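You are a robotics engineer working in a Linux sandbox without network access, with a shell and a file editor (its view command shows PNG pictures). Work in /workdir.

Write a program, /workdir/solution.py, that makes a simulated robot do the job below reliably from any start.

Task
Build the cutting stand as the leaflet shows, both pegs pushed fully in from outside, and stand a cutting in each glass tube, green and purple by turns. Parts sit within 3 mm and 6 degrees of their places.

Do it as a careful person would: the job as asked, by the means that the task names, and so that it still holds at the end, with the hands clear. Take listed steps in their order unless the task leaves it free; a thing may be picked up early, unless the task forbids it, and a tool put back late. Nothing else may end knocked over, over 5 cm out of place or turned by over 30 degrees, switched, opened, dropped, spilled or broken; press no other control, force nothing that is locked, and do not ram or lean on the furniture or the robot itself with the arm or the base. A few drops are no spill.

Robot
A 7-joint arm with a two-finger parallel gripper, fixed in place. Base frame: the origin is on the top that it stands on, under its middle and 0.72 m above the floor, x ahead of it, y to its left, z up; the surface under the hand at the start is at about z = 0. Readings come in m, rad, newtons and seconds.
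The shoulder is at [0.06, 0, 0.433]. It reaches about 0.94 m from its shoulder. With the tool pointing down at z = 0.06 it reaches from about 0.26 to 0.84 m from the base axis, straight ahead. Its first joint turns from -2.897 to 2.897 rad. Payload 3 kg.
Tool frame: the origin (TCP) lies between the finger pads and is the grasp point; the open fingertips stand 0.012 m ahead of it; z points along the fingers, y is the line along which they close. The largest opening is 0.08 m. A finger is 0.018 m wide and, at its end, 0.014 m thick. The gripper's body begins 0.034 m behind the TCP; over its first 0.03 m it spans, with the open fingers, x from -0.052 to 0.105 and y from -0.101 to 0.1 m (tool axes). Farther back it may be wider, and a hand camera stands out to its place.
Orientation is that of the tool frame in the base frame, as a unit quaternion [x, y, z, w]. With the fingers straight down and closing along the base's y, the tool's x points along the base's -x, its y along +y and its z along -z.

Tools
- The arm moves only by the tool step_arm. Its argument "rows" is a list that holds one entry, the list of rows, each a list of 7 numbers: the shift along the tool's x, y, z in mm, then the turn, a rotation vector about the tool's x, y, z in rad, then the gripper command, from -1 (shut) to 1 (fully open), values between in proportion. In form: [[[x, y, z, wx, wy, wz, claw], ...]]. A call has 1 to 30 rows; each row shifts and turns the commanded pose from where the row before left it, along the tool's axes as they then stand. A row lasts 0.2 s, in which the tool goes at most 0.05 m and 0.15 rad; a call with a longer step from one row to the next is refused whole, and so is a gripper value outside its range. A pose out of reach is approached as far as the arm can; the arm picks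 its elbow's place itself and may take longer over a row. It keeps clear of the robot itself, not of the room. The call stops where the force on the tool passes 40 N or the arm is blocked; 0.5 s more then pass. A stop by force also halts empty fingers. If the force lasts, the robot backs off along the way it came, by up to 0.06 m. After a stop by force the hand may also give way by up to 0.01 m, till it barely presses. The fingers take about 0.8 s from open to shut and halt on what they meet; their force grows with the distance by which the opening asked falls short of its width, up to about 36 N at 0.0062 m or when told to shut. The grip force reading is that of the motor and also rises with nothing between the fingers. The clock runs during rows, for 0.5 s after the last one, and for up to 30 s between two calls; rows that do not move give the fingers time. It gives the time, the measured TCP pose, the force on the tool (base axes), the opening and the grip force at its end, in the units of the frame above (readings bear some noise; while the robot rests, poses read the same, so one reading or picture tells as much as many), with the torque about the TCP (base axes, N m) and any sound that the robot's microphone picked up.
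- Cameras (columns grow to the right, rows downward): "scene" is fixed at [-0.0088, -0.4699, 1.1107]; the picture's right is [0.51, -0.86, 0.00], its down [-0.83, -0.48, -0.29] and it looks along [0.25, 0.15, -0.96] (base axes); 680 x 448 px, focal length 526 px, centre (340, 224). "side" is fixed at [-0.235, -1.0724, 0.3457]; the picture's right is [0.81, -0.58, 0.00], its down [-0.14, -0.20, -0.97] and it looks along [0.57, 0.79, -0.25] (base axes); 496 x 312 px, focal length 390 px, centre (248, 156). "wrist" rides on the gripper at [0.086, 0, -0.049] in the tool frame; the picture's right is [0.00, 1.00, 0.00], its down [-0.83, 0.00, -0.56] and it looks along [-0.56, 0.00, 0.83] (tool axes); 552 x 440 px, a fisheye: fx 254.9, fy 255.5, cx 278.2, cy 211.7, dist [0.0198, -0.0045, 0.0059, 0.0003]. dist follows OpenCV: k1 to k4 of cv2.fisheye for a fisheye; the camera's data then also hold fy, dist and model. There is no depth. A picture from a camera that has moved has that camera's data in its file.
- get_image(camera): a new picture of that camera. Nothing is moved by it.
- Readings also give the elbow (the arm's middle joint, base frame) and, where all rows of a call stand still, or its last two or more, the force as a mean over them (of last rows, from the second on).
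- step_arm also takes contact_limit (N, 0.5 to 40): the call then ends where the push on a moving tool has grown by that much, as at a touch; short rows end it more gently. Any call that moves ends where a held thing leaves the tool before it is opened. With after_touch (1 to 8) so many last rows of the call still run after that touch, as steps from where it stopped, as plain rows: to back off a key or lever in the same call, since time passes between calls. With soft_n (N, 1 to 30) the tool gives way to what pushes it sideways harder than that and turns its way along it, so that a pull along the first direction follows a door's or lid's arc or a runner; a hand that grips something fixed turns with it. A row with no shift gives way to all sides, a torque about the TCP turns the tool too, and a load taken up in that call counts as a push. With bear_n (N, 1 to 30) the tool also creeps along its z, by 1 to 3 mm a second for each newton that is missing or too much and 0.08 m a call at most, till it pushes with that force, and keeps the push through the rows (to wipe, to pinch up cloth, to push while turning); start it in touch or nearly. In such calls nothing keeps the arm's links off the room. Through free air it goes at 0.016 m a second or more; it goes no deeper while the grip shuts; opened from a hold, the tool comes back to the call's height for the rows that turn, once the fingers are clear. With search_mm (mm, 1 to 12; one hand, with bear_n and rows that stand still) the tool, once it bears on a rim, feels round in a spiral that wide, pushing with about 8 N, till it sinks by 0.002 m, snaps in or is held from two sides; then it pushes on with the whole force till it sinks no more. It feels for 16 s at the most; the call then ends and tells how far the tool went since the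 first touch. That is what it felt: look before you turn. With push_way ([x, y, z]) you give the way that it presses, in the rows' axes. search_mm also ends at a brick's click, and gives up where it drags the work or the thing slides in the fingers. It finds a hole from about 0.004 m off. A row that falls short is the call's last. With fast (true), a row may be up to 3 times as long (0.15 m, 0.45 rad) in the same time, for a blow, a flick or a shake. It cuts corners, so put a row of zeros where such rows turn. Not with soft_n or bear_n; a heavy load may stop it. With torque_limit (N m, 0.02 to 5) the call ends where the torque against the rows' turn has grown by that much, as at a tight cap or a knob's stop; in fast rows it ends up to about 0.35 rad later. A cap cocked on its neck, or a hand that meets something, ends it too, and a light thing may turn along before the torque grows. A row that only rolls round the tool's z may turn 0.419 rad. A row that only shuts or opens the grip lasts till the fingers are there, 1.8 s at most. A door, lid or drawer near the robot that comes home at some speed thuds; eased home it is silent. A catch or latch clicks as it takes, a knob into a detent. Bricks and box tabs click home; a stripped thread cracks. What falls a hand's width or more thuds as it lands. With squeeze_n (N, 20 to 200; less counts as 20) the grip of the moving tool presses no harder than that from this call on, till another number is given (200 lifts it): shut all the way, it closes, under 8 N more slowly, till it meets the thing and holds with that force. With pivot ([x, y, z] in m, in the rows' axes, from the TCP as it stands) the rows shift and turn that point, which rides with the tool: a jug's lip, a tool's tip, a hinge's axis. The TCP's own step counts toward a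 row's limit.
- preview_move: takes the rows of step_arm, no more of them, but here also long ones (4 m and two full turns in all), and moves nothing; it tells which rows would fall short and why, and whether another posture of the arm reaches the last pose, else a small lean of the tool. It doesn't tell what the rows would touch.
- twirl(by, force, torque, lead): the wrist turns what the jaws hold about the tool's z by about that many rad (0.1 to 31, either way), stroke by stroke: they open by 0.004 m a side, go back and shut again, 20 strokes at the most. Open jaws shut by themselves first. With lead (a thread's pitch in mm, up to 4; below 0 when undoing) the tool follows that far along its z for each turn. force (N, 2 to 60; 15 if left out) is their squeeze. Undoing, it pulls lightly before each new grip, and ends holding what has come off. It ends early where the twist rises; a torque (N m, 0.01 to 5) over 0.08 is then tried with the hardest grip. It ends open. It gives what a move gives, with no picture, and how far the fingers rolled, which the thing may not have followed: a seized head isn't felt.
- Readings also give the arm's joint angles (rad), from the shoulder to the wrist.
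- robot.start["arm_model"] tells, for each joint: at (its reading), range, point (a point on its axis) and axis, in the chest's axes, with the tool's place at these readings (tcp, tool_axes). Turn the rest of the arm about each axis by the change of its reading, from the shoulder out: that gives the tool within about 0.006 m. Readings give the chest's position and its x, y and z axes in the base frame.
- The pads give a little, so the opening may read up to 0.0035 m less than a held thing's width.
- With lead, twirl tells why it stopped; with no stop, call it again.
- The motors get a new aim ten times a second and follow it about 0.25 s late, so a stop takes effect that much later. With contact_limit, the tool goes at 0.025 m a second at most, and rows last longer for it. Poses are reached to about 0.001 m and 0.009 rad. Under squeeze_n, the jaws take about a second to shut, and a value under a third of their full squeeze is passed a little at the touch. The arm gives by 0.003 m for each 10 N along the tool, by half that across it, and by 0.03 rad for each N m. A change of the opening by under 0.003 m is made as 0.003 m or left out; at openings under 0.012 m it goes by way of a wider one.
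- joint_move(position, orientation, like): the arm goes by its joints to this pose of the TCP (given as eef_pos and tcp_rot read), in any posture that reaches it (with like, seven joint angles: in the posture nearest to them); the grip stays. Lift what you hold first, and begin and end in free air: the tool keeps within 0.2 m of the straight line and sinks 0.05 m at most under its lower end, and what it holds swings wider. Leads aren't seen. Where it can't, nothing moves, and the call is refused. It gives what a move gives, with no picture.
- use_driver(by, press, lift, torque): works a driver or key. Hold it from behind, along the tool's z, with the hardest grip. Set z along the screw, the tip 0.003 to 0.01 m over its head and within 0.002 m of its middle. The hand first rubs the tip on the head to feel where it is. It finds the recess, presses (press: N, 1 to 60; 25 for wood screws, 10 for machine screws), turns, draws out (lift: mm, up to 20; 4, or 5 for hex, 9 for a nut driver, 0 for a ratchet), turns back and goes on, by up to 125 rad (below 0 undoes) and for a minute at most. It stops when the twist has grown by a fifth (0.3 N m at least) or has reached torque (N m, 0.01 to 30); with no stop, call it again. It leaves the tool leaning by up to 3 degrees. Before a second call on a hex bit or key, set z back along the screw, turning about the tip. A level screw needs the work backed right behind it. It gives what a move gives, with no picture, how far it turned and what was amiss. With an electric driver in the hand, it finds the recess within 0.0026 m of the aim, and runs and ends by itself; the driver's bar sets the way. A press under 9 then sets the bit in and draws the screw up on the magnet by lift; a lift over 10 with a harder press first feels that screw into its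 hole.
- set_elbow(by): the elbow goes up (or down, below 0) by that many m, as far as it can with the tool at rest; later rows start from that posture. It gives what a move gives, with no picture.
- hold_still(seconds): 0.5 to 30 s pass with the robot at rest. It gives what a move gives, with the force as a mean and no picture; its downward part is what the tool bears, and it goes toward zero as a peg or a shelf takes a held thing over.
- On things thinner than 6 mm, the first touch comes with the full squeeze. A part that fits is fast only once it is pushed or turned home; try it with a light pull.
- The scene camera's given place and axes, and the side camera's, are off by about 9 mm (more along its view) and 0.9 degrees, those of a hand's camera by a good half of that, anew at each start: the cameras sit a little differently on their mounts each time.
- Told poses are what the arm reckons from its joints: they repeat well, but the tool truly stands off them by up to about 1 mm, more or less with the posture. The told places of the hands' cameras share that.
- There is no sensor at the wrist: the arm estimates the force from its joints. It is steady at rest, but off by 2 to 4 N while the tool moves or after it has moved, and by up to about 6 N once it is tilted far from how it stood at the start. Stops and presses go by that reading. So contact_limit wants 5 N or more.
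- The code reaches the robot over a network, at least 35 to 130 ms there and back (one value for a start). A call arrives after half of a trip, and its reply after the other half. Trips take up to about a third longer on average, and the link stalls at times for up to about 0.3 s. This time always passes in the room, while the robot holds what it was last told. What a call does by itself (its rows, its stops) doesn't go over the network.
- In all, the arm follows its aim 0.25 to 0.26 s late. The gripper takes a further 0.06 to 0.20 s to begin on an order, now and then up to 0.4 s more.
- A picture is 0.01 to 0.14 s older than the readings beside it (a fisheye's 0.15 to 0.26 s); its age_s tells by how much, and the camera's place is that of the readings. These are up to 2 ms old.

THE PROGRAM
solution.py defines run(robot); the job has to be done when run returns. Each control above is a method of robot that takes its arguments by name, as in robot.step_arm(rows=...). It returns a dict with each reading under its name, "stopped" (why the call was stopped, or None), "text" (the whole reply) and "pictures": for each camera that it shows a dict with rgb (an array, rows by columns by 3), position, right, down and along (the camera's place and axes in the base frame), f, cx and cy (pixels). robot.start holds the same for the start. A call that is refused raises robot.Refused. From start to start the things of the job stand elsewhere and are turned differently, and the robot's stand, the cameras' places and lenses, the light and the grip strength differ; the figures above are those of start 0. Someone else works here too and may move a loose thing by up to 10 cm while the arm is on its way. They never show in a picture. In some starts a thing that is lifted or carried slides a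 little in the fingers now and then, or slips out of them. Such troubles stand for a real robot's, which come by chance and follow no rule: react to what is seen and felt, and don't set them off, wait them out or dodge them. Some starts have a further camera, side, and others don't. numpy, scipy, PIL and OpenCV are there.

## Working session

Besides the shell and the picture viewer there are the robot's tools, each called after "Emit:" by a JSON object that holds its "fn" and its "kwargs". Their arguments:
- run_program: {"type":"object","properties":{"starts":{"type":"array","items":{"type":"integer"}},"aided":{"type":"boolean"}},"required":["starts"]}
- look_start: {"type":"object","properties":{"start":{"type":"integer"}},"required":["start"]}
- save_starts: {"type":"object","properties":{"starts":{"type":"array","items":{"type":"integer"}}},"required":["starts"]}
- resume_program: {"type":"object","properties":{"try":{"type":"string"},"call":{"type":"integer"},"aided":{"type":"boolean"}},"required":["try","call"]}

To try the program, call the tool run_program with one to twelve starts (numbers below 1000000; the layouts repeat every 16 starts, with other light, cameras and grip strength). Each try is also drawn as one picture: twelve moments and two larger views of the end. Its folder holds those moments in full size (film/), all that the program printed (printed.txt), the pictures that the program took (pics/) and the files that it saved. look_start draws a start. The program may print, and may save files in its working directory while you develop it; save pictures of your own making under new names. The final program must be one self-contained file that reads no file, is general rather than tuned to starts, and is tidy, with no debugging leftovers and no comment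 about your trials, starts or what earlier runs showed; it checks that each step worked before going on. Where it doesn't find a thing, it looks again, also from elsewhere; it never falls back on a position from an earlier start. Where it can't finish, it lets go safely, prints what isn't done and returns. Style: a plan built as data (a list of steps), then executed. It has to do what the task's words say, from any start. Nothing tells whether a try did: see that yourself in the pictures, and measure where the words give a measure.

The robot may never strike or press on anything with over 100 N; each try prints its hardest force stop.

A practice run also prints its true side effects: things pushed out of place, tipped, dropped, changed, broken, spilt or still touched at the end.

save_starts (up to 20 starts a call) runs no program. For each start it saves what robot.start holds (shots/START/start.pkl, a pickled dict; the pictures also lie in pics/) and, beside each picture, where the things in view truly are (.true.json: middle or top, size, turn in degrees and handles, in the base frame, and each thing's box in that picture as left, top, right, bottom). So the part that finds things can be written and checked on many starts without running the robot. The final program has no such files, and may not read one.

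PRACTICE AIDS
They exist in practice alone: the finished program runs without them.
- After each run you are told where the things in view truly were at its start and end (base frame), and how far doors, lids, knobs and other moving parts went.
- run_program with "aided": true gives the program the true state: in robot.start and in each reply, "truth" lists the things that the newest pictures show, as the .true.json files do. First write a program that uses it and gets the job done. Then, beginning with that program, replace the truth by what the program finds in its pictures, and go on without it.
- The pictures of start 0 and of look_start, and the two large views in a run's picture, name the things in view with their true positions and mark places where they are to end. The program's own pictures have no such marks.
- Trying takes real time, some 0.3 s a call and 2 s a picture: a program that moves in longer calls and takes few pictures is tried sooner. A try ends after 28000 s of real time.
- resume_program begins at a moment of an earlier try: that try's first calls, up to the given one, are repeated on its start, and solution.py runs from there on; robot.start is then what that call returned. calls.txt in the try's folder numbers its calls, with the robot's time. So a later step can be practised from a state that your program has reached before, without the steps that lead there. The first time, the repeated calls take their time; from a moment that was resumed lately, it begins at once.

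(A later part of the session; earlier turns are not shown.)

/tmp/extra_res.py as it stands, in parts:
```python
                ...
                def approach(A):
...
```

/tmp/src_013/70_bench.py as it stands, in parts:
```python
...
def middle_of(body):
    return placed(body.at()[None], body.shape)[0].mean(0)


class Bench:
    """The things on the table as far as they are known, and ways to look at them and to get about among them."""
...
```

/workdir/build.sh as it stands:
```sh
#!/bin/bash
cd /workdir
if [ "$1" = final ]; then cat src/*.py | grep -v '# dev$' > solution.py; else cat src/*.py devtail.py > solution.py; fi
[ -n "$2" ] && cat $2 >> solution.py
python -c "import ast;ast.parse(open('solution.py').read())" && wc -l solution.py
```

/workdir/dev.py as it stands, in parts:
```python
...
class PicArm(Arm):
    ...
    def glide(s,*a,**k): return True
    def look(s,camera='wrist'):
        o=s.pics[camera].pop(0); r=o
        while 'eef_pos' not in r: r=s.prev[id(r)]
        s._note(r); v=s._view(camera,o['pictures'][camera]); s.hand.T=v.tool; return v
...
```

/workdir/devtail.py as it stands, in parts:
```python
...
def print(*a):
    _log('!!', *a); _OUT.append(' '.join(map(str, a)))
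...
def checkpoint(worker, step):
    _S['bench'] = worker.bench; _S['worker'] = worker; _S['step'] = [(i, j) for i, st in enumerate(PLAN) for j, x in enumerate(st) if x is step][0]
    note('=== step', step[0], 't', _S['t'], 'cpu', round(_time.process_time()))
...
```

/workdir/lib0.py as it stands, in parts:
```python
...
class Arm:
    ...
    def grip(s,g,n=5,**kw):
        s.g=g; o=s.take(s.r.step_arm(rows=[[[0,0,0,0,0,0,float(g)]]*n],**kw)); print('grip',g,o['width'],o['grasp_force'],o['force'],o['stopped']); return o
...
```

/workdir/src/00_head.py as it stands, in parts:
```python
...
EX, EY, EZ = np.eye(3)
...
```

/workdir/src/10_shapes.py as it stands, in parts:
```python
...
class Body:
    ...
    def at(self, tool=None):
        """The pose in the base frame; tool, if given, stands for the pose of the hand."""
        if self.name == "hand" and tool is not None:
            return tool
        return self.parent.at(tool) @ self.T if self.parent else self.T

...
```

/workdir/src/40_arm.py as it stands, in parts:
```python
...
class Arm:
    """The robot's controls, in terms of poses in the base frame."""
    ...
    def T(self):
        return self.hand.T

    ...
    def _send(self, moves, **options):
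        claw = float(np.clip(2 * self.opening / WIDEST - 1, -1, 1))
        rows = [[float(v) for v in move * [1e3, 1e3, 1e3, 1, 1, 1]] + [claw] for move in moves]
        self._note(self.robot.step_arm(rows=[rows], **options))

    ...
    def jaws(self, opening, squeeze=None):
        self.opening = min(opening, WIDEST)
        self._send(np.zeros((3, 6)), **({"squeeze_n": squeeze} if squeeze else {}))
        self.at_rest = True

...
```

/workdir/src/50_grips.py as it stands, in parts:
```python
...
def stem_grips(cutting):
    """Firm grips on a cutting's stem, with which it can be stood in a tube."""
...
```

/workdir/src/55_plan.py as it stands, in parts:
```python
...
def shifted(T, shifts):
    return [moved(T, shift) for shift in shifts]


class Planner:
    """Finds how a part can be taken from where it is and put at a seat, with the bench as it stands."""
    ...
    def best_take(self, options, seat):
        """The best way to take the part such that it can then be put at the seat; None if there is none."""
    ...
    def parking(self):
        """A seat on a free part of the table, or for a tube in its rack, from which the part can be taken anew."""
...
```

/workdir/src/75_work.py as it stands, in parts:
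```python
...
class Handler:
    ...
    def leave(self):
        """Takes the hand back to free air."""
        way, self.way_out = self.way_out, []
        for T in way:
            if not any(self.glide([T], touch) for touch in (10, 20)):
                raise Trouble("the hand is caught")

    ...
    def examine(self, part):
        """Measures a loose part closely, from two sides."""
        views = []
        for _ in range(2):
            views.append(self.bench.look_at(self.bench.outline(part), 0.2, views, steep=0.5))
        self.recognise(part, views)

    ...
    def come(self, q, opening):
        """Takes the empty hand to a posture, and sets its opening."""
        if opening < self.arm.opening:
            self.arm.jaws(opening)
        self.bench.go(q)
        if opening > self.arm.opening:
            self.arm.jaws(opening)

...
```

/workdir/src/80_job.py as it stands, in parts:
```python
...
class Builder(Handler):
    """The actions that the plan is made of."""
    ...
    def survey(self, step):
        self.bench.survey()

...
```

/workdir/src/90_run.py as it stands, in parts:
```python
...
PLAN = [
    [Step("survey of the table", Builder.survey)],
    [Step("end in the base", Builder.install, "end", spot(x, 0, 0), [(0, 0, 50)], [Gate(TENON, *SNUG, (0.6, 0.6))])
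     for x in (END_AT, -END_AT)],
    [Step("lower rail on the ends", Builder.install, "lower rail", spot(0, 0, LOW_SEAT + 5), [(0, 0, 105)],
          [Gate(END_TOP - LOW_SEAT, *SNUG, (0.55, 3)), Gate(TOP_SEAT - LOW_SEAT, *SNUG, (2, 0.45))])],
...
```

View /workdir/v/ov.png

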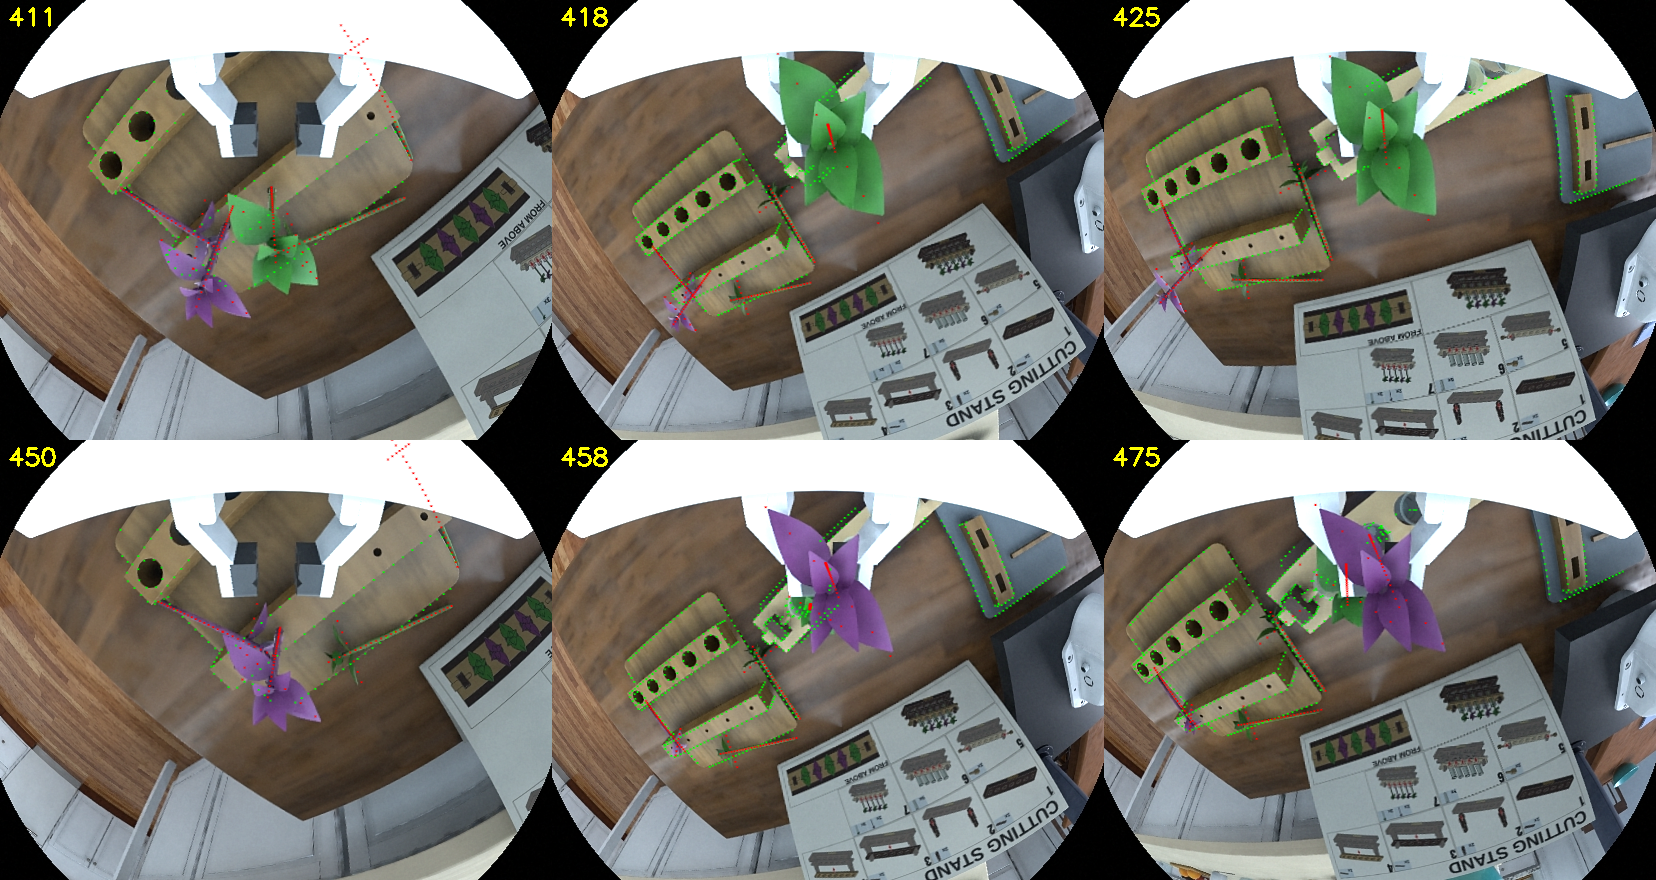

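```bash
cd /workdir && cat > /tmp/e1.py <<'E'

def _run(robot):
    w = Builder(Bench(Arm(robot))); b = w.bench; arm = w.arm
    checkpoint(w, PLAN[0][0]); b.survey()
    cuts = [p for p in b.bodies if p.kind == 'cutting']
    k0 = int(abs(robot.start['pictures']['scene']['f']) * 1000) % 3
    res = []
    for k, c in enumerate(cuts):
        try:
            pl = Planner(b, c)
            opts = [g for g in stem_grips(c) if g.T[2, 3] < 0.1 and abs(g.T[2, 2]) < 0.6]
            if not pl.best_take(opts, pl.parking()): continue
            w.examine(c); pl = Planner(b, c)
            opts = [g for g in stem_grips(c) if g.T[2, 3] < 0.1 and abs(g.T[2, 2]) < 0.6]
            take = pl.best_take(opts, pl.parking())
            if not take: continue
            w.come(take.q, 0.016); tool = c.at() @ take.grip.T
            w.glide(shifted(tool, take.approach + [0 * EZ]), 10)
            t = 'ABC'[(k + k0) % 3]; trace = []
            if t == 'A': arm.jaws(0, 20)
            if t == 'B': arm.jaws(0.004, 200)
            if t == 'C': arm.jaws(0, 200)
            for _ in range(2):
                trace += [arm.width * 1000, arm.squeeze]; arm._send(np.zeros((4, 6)))
            res.append(f'{t} {c.colour[0]} at {middle_of(c)[:3].round(2)} up {c.at()[2,2]:.1f} {np.array(trace).round(1)} F {arm.force}')
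            arm.look(); arm.jaws(0.016, 200)
            w.way_out = shifted(tool, take.approach[::-1]); w.leave()
        except Trouble as e:
            res.append(str(e))
    _bi.print('\n'.join(res))
E
./build.sh dev /tmp/e1.py
```

```text
2333 solution.py
```

Emit:
{"fn": "run_program", "kwargs": {"starts": [9,14,20,25,30]}}

```text
start 9: the program ran to its end; ended at 101 s after 52 calls; force stops 0; side effects: none; picture: runs/016_start9/film.png
truly, at the start (base frame, m): cutting stand base middle [0.339, 0.368, 0.011], turned 106.0 degrees; stand end middle [0.2, 0.138, 0.067], turned 94.0 degrees; cross peg middle [0.396, 0.149, 0.015], turned -57.0 degrees; stand end middle [0.279, 0.143, 0.067], turned 94.0 degrees; cross peg middle [0.351, 0.147, 0.015], turned -57.0 degrees; lower rail middle [0.29, 0.054, 0.02], turned -176.0 degrees; top rail middle [0.296, -0.033, 0.02], turned -176.0 degrees; glass tube middle [0.335, 0.59, 0.066], turned 90.0 degrees; mint cutting middle [0.22, 0.553, 0.011], turned 76.0 degrees; glass tube middle [0.335, 0.64, 0.066], turned 90.0 degrees; inch plant cutting middle [0.221, 0.738, 0.086], turned 91.0 degrees; glass tube middle [0.335, 0.69, 0.066], turned 90.0 degrees; mint cutting middle [0.132, 0.661, 0.013], turned 131.0 degrees; glass tube middle [0.335, 0.74, 0.066], turned 90.0 degrees; inch plant cutting middle [0.267, 0.789, 0.039], turned -163.0 degrees; glass tube middle [0.335, 0.79, 0.066], turned 90.0 degrees
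truly, at the end (base frame, m): cutting stand base middle [0.339, 0.368, 0.011], turned 106.0 degrees; stand end middle [0.2, 0.138, 0.067], turned 94.0 degrees; cross peg middle [0.396, 0.149, 0.015], turned -57.0 degrees; stand end middle [0.279, 0.143, 0.067], turned 94.0 degrees; cross peg middle [0.351, 0.147, 0.015], turned -57.0 degrees; lower rail middle [0.29, 0.054, 0.02], turned -176.0 degrees; top rail middle [0.296, -0.033, 0.02], turned -176.0 degrees; glass tube middle [0.335, 0.59, 0.066], turned 90.0 degrees; mint cutting middle [0.22, 0.553, 0.011], turned 76.0 degrees; glass tube middle [0.335, 0.64, 0.066], turned 90.0 degrees; inch plant cutting middle [0.221, 0.738, 0.086], turned 91.0 degrees; glass tube middle [0.335, 0.69, 0.066], turned 90.0 degrees; mint cutting middle [0.133, 0.66, 0.013], turned 130.0 degrees; glass tube middle [0.335, 0.74, 0.066], turned 90.0 degrees; inch plant cutting middle [0.267, 0.789, 0.039], turned -163.0 degrees; glass tube middle [0.335, 0.79, 0.066], turned 90.0 degrees
A g at [0.15 0.7  0.02] up 0.1 [ 2.8 23.2  2.8 22.8] F [-1.1  0.4  0.2]
0 messages; last:  real 125

start 14: the program ran to its end; ended at 93 s after 43 calls; force stops 0; side effects: none; picture: runs/016_start14/film.png
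truly, at the start (base frame, m): cutting stand base middle [0.337, 0.39, 0.011], turned 65.0 degrees; stand end middle [0.227, 0.131, 0.067], turned 85.0 degrees; cross peg middle [0.423, 0.112, 0.015], turned -66.0 degrees; stand end middle [0.306, 0.124, 0.067], turned 85.0 degrees; cross peg middle [0.378, 0.116, 0.015], turned -66.0 degrees; lower rail middle [0.303, 0.034, 0.02], turned 175.0 degrees; top rail middle [0.295, -0.053, 0.02], turned 175.0 degrees; glass tube middle [0.335, 0.59, 0.066], turned 90.0 degrees; mint cutting middle [0.213, 0.55, 0.013], turned 81.0 degrees; glass tube middle [0.335, 0.64, 0.066], turned 90.0 degrees; inch plant cutting middle [0.218, 0.739, 0.086], turned 90.0 degrees; glass tube middle [0.335, 0.69, 0.066], turned 90.0 degrees; mint cutting middle [0.218, 0.64, 0.086], turned 90.0 degrees; glass tube middle [0.335, 0.74, 0.066], turned 90.0 degrees; inch plant cutting middle [0.05, 0.758, 0.008], turned -125.0 degrees; glass tube middle [0.335, 0.79, 0.066], turned 90.0 degrees
truly, at the end (base frame, m): cutting stand base middle [0.337, 0.39, 0.011], turned 65.0 degrees; stand end middle [0.227, 0.131, 0.067], turned 85.0 degrees; cross peg middle [0.423, 0.112, 0.015], turned -66.0 degrees; stand end middle [0.306, 0.124, 0.067], turned 85.0 degrees; cross peg middle [0.378, 0.116, 0.015], turned -66.0 degrees; lower rail middle [0.303, 0.034, 0.02], turned 175.0 degrees; top rail middle [0.295, -0.053, 0.02], turned 175.0 degrees; glass tube middle [0.335, 0.59, 0.066], turned 90.0 degrees; mint cutting middle [0.213, 0.55, 0.013], turned 81.0 degrees; glass tube middle [0.335, 0.64, 0.066], turned 90.0 degrees; inch plant cutting middle [0.218, 0.739, 0.086], turned 90.0 degrees; glass tube middle [0.335, 0.69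, 0.066], turned 90.0 degrees; mint cutting middle [0.218, 0.64, 0.086], turned 87.0 degrees; glass tube middle [0.335, 0.74, 0.066], turned 90.0 degrees; inch plant cutting middle [0.05, 0.758, 0.008], turned -125.0 degrees; glass tube middle [0.335, 0.79, 0.066], turned 90.0 degrees
B g at [0.22 0.64 0.13] up 1.0 [4.7 5.8 4.7 5.1] F [-2.2  0.3 -0.6]
0 messages; last:  real 122

start 20: the program ran to its end; ended at 98 s after 47 calls; force stops 0; side effects: none; picture: runs/016_start20/film.png
truly, at the start (base frame, m): cutting stand base middle [0.334, 0.34, 0.011], turned 100.0 degrees; stand end middle [0.185, 0.098, 0.067], turned 92.0 degrees; cross peg middle [0.382, 0.103, 0.015], turned -59.0 degrees; stand end middle [0.265, 0.101, 0.067], turned 92.0 degrees; cross peg middle [0.337, 0.102, 0.015], turned -59.0 degrees; lower rail middle [0.272, 0.011, 0.02], turned -178.0 degrees; top rail middle [0.275, -0.076, 0.02], turned -178.0 degrees; glass tube middle [0.335, 0.59, 0.066], turned 90.0 degrees; mint cutting middle [0.226, 0.624, 0.071], turned -142.0 degrees; glass tube middle [0.335, 0.64, 0.066], turned 90.0 degrees; inch plant cutting middle [0.136, 0.747, 0.012], turned -63.0 degrees; glass tube middle [0.335, 0.69, 0.066], turned 90.0 degrees; mint cutting middle [0.221, 0.642, 0.086], turned 93.0 degrees; glass tube middle [0.335, 0.74, 0.066], turned 90.0 degrees; inch plant cutting middle [0.218, 0.789, 0.086], turned 90.0 degrees; glass tube middle [0.335, 0.79, 0.066], turned 90.0 degrees
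truly, at the end (base frame, m): cutting stand base middle [0.334, 0.34, 0.011], turned 100.0 degrees; stand end middle [0.185, 0.098, 0.067], turned 92.0 degrees; cross peg middle [0.382, 0.103, 0.015], turned -59.0 degrees; stand end middle [0.265, 0.101, 0.067], turned 92.0 degrees; cross peg middle [0.337, 0.102, 0.015], turned -59.0 degrees; lower rail middle [0.272, 0.011, 0.02], turned -178.0 degrees; top rail middle [0.275, -0.076, 0.02], turned -178.0 degrees; glass tube middle [0.335, 0.59, 0.066], turned 90.0 degrees; mint cutting middle [0.226, 0.624, 0.071], turned -142.0 degrees; glass tube middle [0.335, 0.64, 0.066], turned 90.0 degrees; inch plant cutting middle [0.136, 0.747, 0.012], turned -63.0 degrees; glass tube middle [0.335, 0.69, 0.066], turned 90.0 degrees; mint cutting middle [0.221, 0.642, 0.086], turned 93.0 degrees; glass tube middle [0.335, 0.74, 0.066], turned 90.0 degrees; inch plant cutting middle [0.218, 0.789, 0.086], turned 90.0 degrees; glass tube middle [0.335, 0.79, 0.066], turned 90.0 degrees
B p at [0.1  0.73 0.01] up 0.0 [4.6 2.5 4.6 2.5] F [-0.7  0.8  0.3]
0 messages; last:  real 130

start 25: the program ran to its end; ended at 104 s after 52 calls; force stops 0; side effects: none; picture: runs/016_start25/film.png
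truly, at the start (base frame, m): cutting stand base middle [0.339, 0.368, 0.011], turned 106.0 degrees; stand end middle [0.2, 0.138, 0.067], turned 94.0 degrees; cross peg middle [0.396, 0.149, 0.015], turned -57.0 degrees; stand end middle [0.279, 0.143, 0.067], turned 94.0 degrees; cross peg middle [0.351, 0.147, 0.015], turned -57.0 degrees; lower rail middle [0.29, 0.054, 0.02], turned -176.0 degrees; top rail middle [0.296, -0.033, 0.02], turned -176.0 degrees; glass tube middle [0.335, 0.59, 0.066], turned 90.0 degrees; mint cutting middle [0.22, 0.553, 0.011], turned 76.0 degrees; glass tube middle [0.335, 0.64, 0.066], turned 90.0 degrees; inch plant cutting middle [0.221, 0.738, 0.086], turned 91.0 degrees; glass tube middle [0.335, 0.69, 0.066], turned 90.0 degrees; mint cutting middle [0.132, 0.661, 0.013], turned 131.0 degrees; glass tube middle [0.335, 0.74, 0.066], turned 90.0 degrees; inch plant cutting middle [0.267, 0.789, 0.039], turned -163.0 degrees; glass tube middle [0.335, 0.79, 0.066], turned 90.0 degrees
truly, at the end (base frame, m): cutting stand base middle [0.339, 0.368, 0.011], turned 106.0 degrees; stand end middle [0.2, 0.138, 0.067], turned 94.0 degrees; cross peg middle [0.396, 0.149, 0.015], turned -57.0 degrees; stand end middle [0.279, 0.143, 0.067], turned 94.0 degrees; cross peg middle [0.351, 0.147, 0.015], turned -57.0 degrees; lower rail middle [0.29, 0.054, 0.02], turned -176.0 degrees; top rail middle [0.296, -0.033, 0.02], turned -176.0 degrees; glass tube middle [0.335, 0.59, 0.066], turned 90.0 degrees; mint cutting middle [0.22, 0.553, 0.011], turned 76.0 degrees; glass tube middle [0.335, 0.64, 0.066], turned 90.0 degrees; inch plant cutting middle [0.221, 0.738, 0.086], turned 91.0 degrees; glass tube middle [0.335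, 0.69, 0.066], turned 90.0 degrees; mint cutting middle [0.133, 0.66, 0.013], turned 131.0 degrees; glass tube middle [0.335, 0.74, 0.066], turned 90.0 degrees; inch plant cutting middle [0.267, 0.789, 0.039], turned -163.0 degrees; glass tube middle [0.335, 0.79, 0.066], turned 90.0 degrees
A g at [0.15 0.7  0.02] up 0.1 [ 2.9 17.6  2.9 17.9] F [-0.9 -0.8 -0.7]
0 messages; last:  real 137

start 30: the program ran to its end; ended at 97 s after 44 calls; force stops 0; side effects: none; picture: runs/016_start30/film.png
truly, at the start (base frame, m): cutting stand base middle [0.337, 0.39, 0.011], turned 65.0 degrees; stand end middle [0.227, 0.131, 0.067], turned 85.0 degrees; cross peg middle [0.423, 0.112, 0.015], turned -66.0 degrees; stand end middle [0.306, 0.124, 0.067], turned 85.0 degrees; cross peg middle [0.378, 0.116, 0.015], turned -66.0 degrees; lower rail middle [0.303, 0.034, 0.02], turned 175.0 degrees; top rail middle [0.295, -0.053, 0.02], turned 175.0 degrees; glass tube middle [0.335, 0.59, 0.066], turned 90.0 degrees; mint cutting middle [0.213, 0.55, 0.013], turned 81.0 degrees; glass tube middle [0.335, 0.64, 0.066], turned 90.0 degrees; inch plant cutting middle [0.218, 0.739, 0.086], turned 90.0 degrees; glass tube middle [0.335, 0.69, 0.066], turned 90.0 degrees; mint cutting middle [0.218, 0.64, 0.086], turned 90.0 degrees; glass tube middle [0.335, 0.74, 0.066], turned 90.0 degrees; inch plant cutting middle [0.05, 0.758, 0.008], turned -125.0 degrees; glass tube middle [0.335, 0.79, 0.066], turned 90.0 degrees
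truly, at the end (base frame, m): cutting stand base middle [0.337, 0.39, 0.011], turned 65.0 degrees; stand end middle [0.227, 0.131, 0.067], turned 85.0 degrees; cross peg middle [0.423, 0.112, 0.015], turned -66.0 degrees; stand end middle [0.306, 0.124, 0.067], turned 85.0 degrees; cross peg middle [0.378, 0.116, 0.015], turned -66.0 degrees; lower rail middle [0.303, 0.034, 0.02], turned 175.0 degrees; top rail middle [0.295, -0.053, 0.02], turned 175.0 degrees; glass tube middle [0.335, 0.59, 0.066], turned 90.0 degrees; mint cutting middle [0.213, 0.55, 0.013], turned 81.0 degrees; glass tube middle [0.335, 0.64, 0.066], turned 90.0 degrees; inch plant cutting middle [0.218, 0.739, 0.086], turned 90.0 degrees; glass tube middle [0.335, 0.69, 0.066], turned 90.0 degrees; mint cutting middle [0.218, 0.64, 0.086], turned 90.0 degrees; glass tube middle [0.335, 0.74, 0.066], turned 90.0 degrees; inch plant cutting middle [0.05, 0.758, 0.008], turned -125.0 degrees; glass tube middle [0.335, 0.79, 0.066], turned 90.0 degrees
B g at [0.22 0.64 0.13] up 1.0 [4.3 3.4 4.3 3.6] F [-1.5 -3.   0.1]
0 messages; last:  real 131
```

```bash
cd /workdir && ./build.sh && wc -l src/* && cat src/00* src/10*
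```

```text
2303 solution.py
    99 src/00_head.py
   291 src/10_shapes.py
   301 src/20_vision.py
   140 src/25_plants.py
   257 src/30_reach.py
   105 src/40_arm.py
   117 src/50_grips.py
   155 src/55_plan.py
   278 src/70_bench.py
   237 src/75_work.py
   209 src/80_job.py
    63 src/90_run.py
  2252 total
"""Builds the cutting stand, fills it with glass tubes and stands a cutting in each tube."""
import collections
import contextlib
import copy
import functools
import itertools

import cv2
import numpy as np
from scipy.optimize import least_squares
from scipy.spatial.transform import Rotation

MM = 1e-3
DEG = np.pi / 180
EX, EY, EZ = np.eye(3)


class Trouble(Exception):
    """A step didn't work out; it may be tried again."""


# ---------------------------------------------------------------- poses (4 x 4, metres)

def unit(v):
    v = np.asarray(v, float)
    return v / np.maximum(np.linalg.norm(v, axis=-1, keepdims=True), 1e-12)


def pose(position=(0, 0, 0), turn=(0, 0, 0)):
    """The pose with this position and this rotation vector; both may be stacks."""
    position, turn = np.broadcast_arrays(np.asarray(position, float), np.asarray(turn, float))
    T = np.zeros(position.shape[:-1] + (4, 4))
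    T[..., :3, :3] = Rotation.from_rotvec(turn.reshape(-1, 3).copy()).as_matrix().reshape(turn.shape + (3,))
    T[..., :3, 3] = position
    T[..., 3, 3] = 1
    return T


def turned(yaw):
    return pose(turn=np.multiply.outer(yaw, EZ))


def spot(x, y, z, yaw=0.0):
    """A pose from mm and degrees."""
    return pose(np.array([x, y, z]) * MM, yaw * DEG * EZ)


def frame(position, z, x):
    """The pose whose z axis is z and whose x axis is as near to x as can be."""
    z = unit(z)
    x = unit(x - z * np.dot(x, z))
    T = np.eye(4)
    T[:3] = np.column_stack([x, np.cross(z, x), z, position])
    return T


def inv(T):
    return np.linalg.inv(T)


def moved(T, shift):
    """The pose T, shifted in the base's axes."""
    T = T.copy()
    T[..., :3, 3] += shift
    return T


def carry(T, points):
    return np.asarray(points) @ T[:3, :3].T + T[:3, 3]


def twist(T):
    """Shift and rotation vector of a pose, as six numbers."""
    return np.concatenate([T[:3, 3], Rotation.from_matrix(T[:3, :3]).as_rotvec()])


def gap(A, B):
    """Distance and angle between two poses."""
    d = twist(inv(A) @ B)
    return np.linalg.norm(d[:3]), np.linalg.norm(d[3:])


def blend(A, B, share):
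    d = twist(inv(A) @ B)
    return A @ pose(np.multiply.outer(share, d[:3]), np.multiply.outer(share, d[3:]))


def heading(angle):
    return np.array([np.cos(angle), np.sin(angle), 0.0])


def yaw_of(T):
    return np.arctan2(T[1, 0], T[0, 0])


def steps(reach, step):
    """Offsets from -reach to reach, the small ones first."""
    count = int(round(reach / step))
    return np.array(sorted(np.arange(-count, count + 1) * step, key=abs))


# ---------------------------------------------------------------- shapes of the things

class Shape:
    """Solid blocks, and the edges that show in a picture. Sizes are given in mm."""

    SAMPLES = np.linspace(-0.4, 0.4, 5)

    def __init__(self, piece=7.0, opaque=True):
        self.piece, self.opaque = piece, opaque
        self.points = np.zeros((0, 5, 3))
        self.outward = np.zeros((0, 3))
        self.blocks, self.bores, self.rods, self.feet = [], [], [], []

    def _add(self, points, outward):
        self.points = np.concatenate([self.points, points * MM])
        self.outward = np.concatenate([self.outward, np.broadcast_to(unit(outward), (len(points), 3))])

    def _shares(self, length, least=1):
        count = max(least, int(round(length / self.piece)))
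        return (np.arange(count)[:, None] + 0.5 + self.SAMPLES) / count

    def line(self, a, b, outward):
        a, b = np.array(a, float), np.array(b, float)
        trim = unit(b - a) * min(1.0, 0.1 * np.linalg.norm(b - a))
        a, b = a + trim, b - trim
        self._add(a + self._shares(np.linalg.norm(b - a))[..., None] * (b - a), outward)
        return self

    def ring(self, centre, radius, radial, axial):
        """A circle round z; its edge faces outward by these shares of the radius and of z."""
        angle = 2 * np.pi * self._shares(2 * np.pi * radius, 8)
        spoke = np.stack([np.cos(angle), np.sin(angle), 0 * angle], -1)
        self._add(np.array(centre) + radius * spoke, radial * spoke[:, 2] + axial * EZ)
        return self

    def oblong(self, centre, half, axis, radial, axial):
        """A rectangle square to an axis."""
        axes = np.eye(3)
        for i, j in itertools.permutations([k for k in range(3) if k != axis]):
            for side in (-1, 1):
                middle = np.array(centre) + side * half[i] * axes[i]
                self.line(middle - half[j] * axes[j], middle + half[j] * axes[j],
                          radial * side * axes[i] + axial * axes[axis])
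        return self

    def solid(self, low, high):
        low, high = np.array(low) * MM, np.array(high) * MM
        self.blocks.append(np.concatenate([(low + high) / 2, (high - low) / 2]))
        return self

    def box(self, low, high, foot=True):
        """A block with its edges; foot tells whether the lower ones are among them."""
        low, high = np.array(low, float), np.array(high, float)
        centre, half = (low + high) / 2, (high - low) / 2
        for side in (1, -1) if foot else (1,):
            self.oblong(centre + side * half[2] * EZ, half, 2, 1, side)
        for sx, sy in itertools.product((-1, 1), repeat=2):
            corner = centre + half * [sx, sy, 0]
            self.line(corner - half[2] * EZ, corner + half[2] * EZ, [sx, sy, 0])
        return self.solid(low, high)

    def bore(self, centre, half, axis, is_round, sides=(-1, 1)):
        """A hole in the last block."""
        centre = np.array(centre, float)
        for side in sides:
            mouth = centre + side * half[axis] * np.eye(3)[axis]
            if is_round:
                self.ring(mouth, half[0], -1, side)
            else:
                self.oblong(mouth, half, axis, -1, side)
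        self.bores.append((len(self.blocks) - 1, centre * MM, np.array(half) * MM, is_round))
        return self

    def rod(self, a, b, radius):
        """A cylinder, of which the two outlines show."""
        a, b = np.array(a, float), np.array(b, float)
        spine = a + self._shares(np.linalg.norm(b - a))[..., None] * (b - a)
        self.rods.append((spine * MM, unit(b - a), radius * MM))
        return self

    def foot(self, radius, fillet):
        """The rounded lower end of a cylinder that stands on the origin."""
        self.feet.append((np.pi * self._shares(np.pi * radius, 8)[..., None], radius * MM, fillet * MM))
        return self

    def radius(self):
        return max(np.linalg.norm(np.abs(block[:3]) + block[3:]) for block in self.blocks)

    def edges(self, eye):
        """Pieces of edge, five points each, and their outward directions, for an eye at this place."""
        points, outward = [self.points], [self.outward]
        for spine, axis, radius in self.rods:
            away = eye - spine[0, 0]
            away = away - axis * (away @ axis)
            share = min(radius / np.linalg.norm(away), 0.99)
            for side in (-1, 1):
                normal = share * unit(away) + side * np.sqrt(1 - share ** 2) * np.cross(axis, unit(away))
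                points.append(spine + radius * normal)
                outward.append(np.tile(normal, (len(spine), 1)))
        for angle, radius, fillet in self.feet:
            side = unit(np.cross(eye, EZ))
            normal = np.cos(angle) * side + np.sin(angle) * np.cross(unit(eye), side)
            points.append((radius - fillet) * unit(normal * [1, 1, 0]) + fillet * (normal + EZ))
            outward.append(normal[:, 2])
        return np.concatenate(points), np.concatenate(outward)

    def hides(self, eye, points):
        """Which points lie behind the blocks for an eye at this place."""
        hidden = np.zeros(len(points), bool)
        ray = points - eye
        ray[np.abs(ray) < 1e-9] = 1e-9
        for index, block in enumerate(self.blocks):
            a, b = (block[:3] - block[3:] - eye) / ray, (block[:3] + block[3:] - eye) / ray
            near, far = np.minimum(a, b).max(1).clip(0), np.maximum(a, b).min(1).clip(None, 1)
            hit = near < far
            if not hit.any():
                continue
            passage = eye + np.stack([near, far])[..., None] * ray
            for owner, centre, half, is_round in self.bores:
                if owner == index:
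                    off = np.abs(passage - centre) / (half + 1e-5)
                    inside = off.max(-1) < 1
                    if is_round:
                        inside &= np.hypot(off[..., 0], off[..., 1]) < 1
                    hit &= ~inside.all(0)
            hidden |= hit
        return hidden


HOLES = np.arange(-2, 3) * 40.0     # mm along the stand
RACK_HOLES = np.arange(-2, 3) * 50.0
END_AT = 118.0
BASE_TOP, CUP_DEPTH = 22.0, 3.0
TENON, LOW_SEAT, TOP_SEAT, END_TOP, PEG_HEIGHT = 18.0, 24.0, 66.0, 101.0, 84.3
RAIL_THICK = 10.0
TUBE_LENGTH, TUBE_RADIUS = 115.0, 12.4
STEM_LENGTH, STEM_RADIUS, LEAF_AT = 157.0, 2.5, 130.0
SHEET = 8.0                         # the tray and the board are this thick


def base_shape():
    """Origin in the middle of the top, x along it."""
    s = Shape().box([-138, -42, -BASE_TOP], [138, 42, 0], foot=False)
    for x in (-END_AT, END_AT):
        s.bore([x, 0, -10], [6.3, 15.5, 10], 2, False, sides=(1,))
    for x in HOLES:
        s.bore([x, 0, -CUP_DEPTH / 2], [13.5, 13.5, CUP_DEPTH / 2], 2, True, sides=(1,))
    return s


def rail_shape(slot):
    """Origin in the middle of the rail, x along it."""
    half = RAIL_THICK / 2
    s = Shape().box([-138, -28, -half], [138, 28, half])
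    for x in (-END_AT, END_AT):
        s.bore([x, 0, 0], [6.3, slot / 2, half], 2, False)
    for x in HOLES:
        s.bore([x, 0, 0], [13, 13, half], 2, True)
    return s


def end_shape():
    """Origin between the shoulders that rest on the base, x through the thickness, z up."""
    s, half = Shape(5.0), 5.9
    profile = [(0, -TENON), (15, -TENON), (15, 0), (26, 0), (26, LOW_SEAT), (20, LOW_SEAT), (20, TOP_SEAT),
               (14, TOP_SEAT), (14, END_TOP - 2.5), (11.6, END_TOP), (0, END_TOP)]
    for side in (-1, 1):
        corners = np.array([(0, side * y, z) for y, z in profile])
        normals = side * np.cross(unit(np.diff(corners, axis=0)), EX)
        for a, b, normal in zip(corners, corners[1:], normals):
            for face in (-1, 1):
                s.line(a + half * face * EX, b + half * face * EX, normal + face * EX)
        for corner, before, after in zip(corners[1:], normals, normals[1:]):
            s.line(corner - half * EX, corner + half * EX, before + after)
    for width, low, high in ((15, -TENON, 0), (26, 0, LOW_SEAT), (20, LOW_SEAT, TOP_SEAT),
                             (11.6, END_TOP - 2.5, END_TOP), (14, TOP_SEAT, END_TOP - 2.5)):
        s.solid([-half, -width, low], [half, width, high])
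    return s.bore([0, 0, PEG_HEIGHT], [half, 4.5, 4.4], 0, False)


def peg_shape():
    """Origin where the shaft leaves the head, x along the shaft."""
    s = Shape(4.0).box([-15.7, -6.6, -6.6], [-0.3, 6.6, 6.6]).rod([1, 0, 0], [20, 0, 0], 4)
    s.line([24, -2, 0], [24, 2, 0], EX).line([24, 0, -2], [24, 0, 2], EX)
    return s.solid([0, -2.8, -2.8], [23.5, 2.8, 2.8])


def tube_shape():
    """Origin in the middle of the bottom, z up."""
    s = Shape(opaque=False).rod([0, 0, 10], [0, 0, TUBE_LENGTH - 5], TUBE_RADIUS).foot(TUBE_RADIUS, 10)
    s.ring([0, 0, TUBE_LENGTH], 13.5, 1, 1).ring([0, 0, TUBE_LENGTH], 12, -1, 1)
    return s.solid([-TUBE_RADIUS, -TUBE_RADIUS, 0], [TUBE_RADIUS, TUBE_RADIUS, TUBE_LENGTH])


def cutting_shape():
    """Origin at the cut end, z along the stem, y along the wide pair of leaves."""
    s = Shape(opaque=False).solid([-STEM_RADIUS, -STEM_RADIUS, 0], [STEM_RADIUS, STEM_RADIUS, LEAF_AT])
    s.solid([-10, -22, LEAF_AT], [10, 22, LEAF_AT + 12]).solid([-4, -34, LEAF_AT + 5], [4, 34, LEAF_AT + 12])
    return s.solid([-16, -10, LEAF_AT + 13], [16, 10, STEM_LENGTH])


def sheet_shape(half, low, high):
    """A flat sheet with rounded corners."""
    s = Shape(10.0).solid([-half, low, 0], [half, high, SHEET])
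    for y, side in ((low, -1), (high, 1)):
        s.line([15 - half, y, SHEET], [half - 15, y, SHEET], [0, side, 1])
        s.line([side * half, low + 15, SHEET], [side * half, high - 15, SHEET], [side, 0, 1])
    return s


def board_shape():
    """Origin on the table under the middle of the tubes' rack, x along it, y towards the cuttings' rack."""
    s = sheet_shape(130, -75, 205).box([-122, 100, SHEET], [122, 130, 58]).box([-122, -20, SHEET], [122, 20, 48])
    for x in RACK_HOLES:
        s.bore([x, 0, 28], [13.4, 13.4, 20], 2, True, sides=(1,))
    return s


def tray_shape():
    """Origin on the table under the lower rail's place, x along the rails, y away from the ends' holder."""
    s = sheet_shape(140, -134.5, 125.5).box([-30, -110, SHEET], [120, -70.5, 26])
    for x in (-62, 62):
        s.solid([x - 4, -35, SHEET], [x + 4, 122, 14.5])
    return s.solid([-127, -81, SHEET], [-55, -73, 10.5])


LEAFLET_LEAN = pose([0, 0, 0.003], -30 * DEG * EX)


def leaflet_shape():
    """Origin in the middle of the lower edge, z up the page, y behind it, where its prop and foot are."""
    s = Shape(14.0).solid([-210, 0, 0], [210, 170, 297]).oblong([0, 0, 148.5], [210, 0, 148.5], 1, 1, -1)
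    s.oblong([101.5, 0, 46], [91, 0, 28], 1, 0, -1)
    for height in (96, 183, 269):
        s.line([-200, 0, height], [200, 0, height], -EY)
    return s


def counter_shape():
    """The kitchen counter with what stands on it, in the board's axes."""
    return Shape(opaque=False).solid([-400, 470, 0], [900, 1200, 195]).solid([-400, 620, 0], [900, 1200, 450])


def mounting_shape():
    """The robot's plate with the pedestal and the pole, and the arm's foot, in the base frame."""
    s = Shape().solid([-198, -131, 68], [147, 217, 100]).solid([-110, -110, 0], [110, 110, 68])
    s.solid([-195, 138, 100], [-131, 202, 1200])
    return s.solid([-102, -96, 100], [90, 96, 190]).solid([-30, -62, 100], [130, 62, 250])


def table_shape():
    return Shape(opaque=False).solid([-2000, -2000, -200], [2000, 2000, 0])


@functools.lru_cache(None)
def hand_shape(opening, camera=True):
    """The fingers, the body with its box, the flange and the camera, in the tool's axes."""
    s, y = Shape(), opening / MM / 2
    for inner, outer, low, high in ((0, 14, -6, 12), (7, 22, -18, -4), (12, 27, -36, -16)):
        s.solid([-9.5, y + inner, low], [9.5, y + outer, high]).solid([-9.5, -y - outer, low], [9.5, -y - inner, high])
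    s.solid([-23, -103, -60], [23, 103, -34]).solid([-32, -105, -125], [32, 105, -60])
    s.solid([-53, -18, -84], [-23, 18, -37]).solid([-75, -75, -152], [45, 45, -108])
    return s.solid([68, -17, -88], [110, 17, -38]).solid([28, -7, -102], [80, 7, -68]) if camera else s


class Body:
    """A thing with its pose T: in the base frame, or in the axes of the body that it rides on."""

    def __init__(self, name, shape, T=None, parent=None, kind=None, colour=None):
        self.name, self.shape, self.kind, self.colour = name, shape, kind or name, colour
        self.T, self.parent = np.eye(4) if T is None else T, parent

    def chain(self):
        """The body itself and all that carry it."""
        return [self] + (self.parent.chain() if self.parent else [])

    def at(self, tool=None):
        """The pose in the base frame; tool, if given, stands for the pose of the hand."""
        if self.name == "hand" and tool is not None:
            return tool
        return self.parent.at(tool) @ self.T if self.parent else self.T

    def ride(self, parent):
        """Stays where it is, but goes with this body from now on."""
        T = self.at()
        self.parent, self.T = parent, inv(parent.at()) @ T if parent else T

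    def put(self, T):
        self.T = inv(self.parent.at()) @ T if self.parent else T
```

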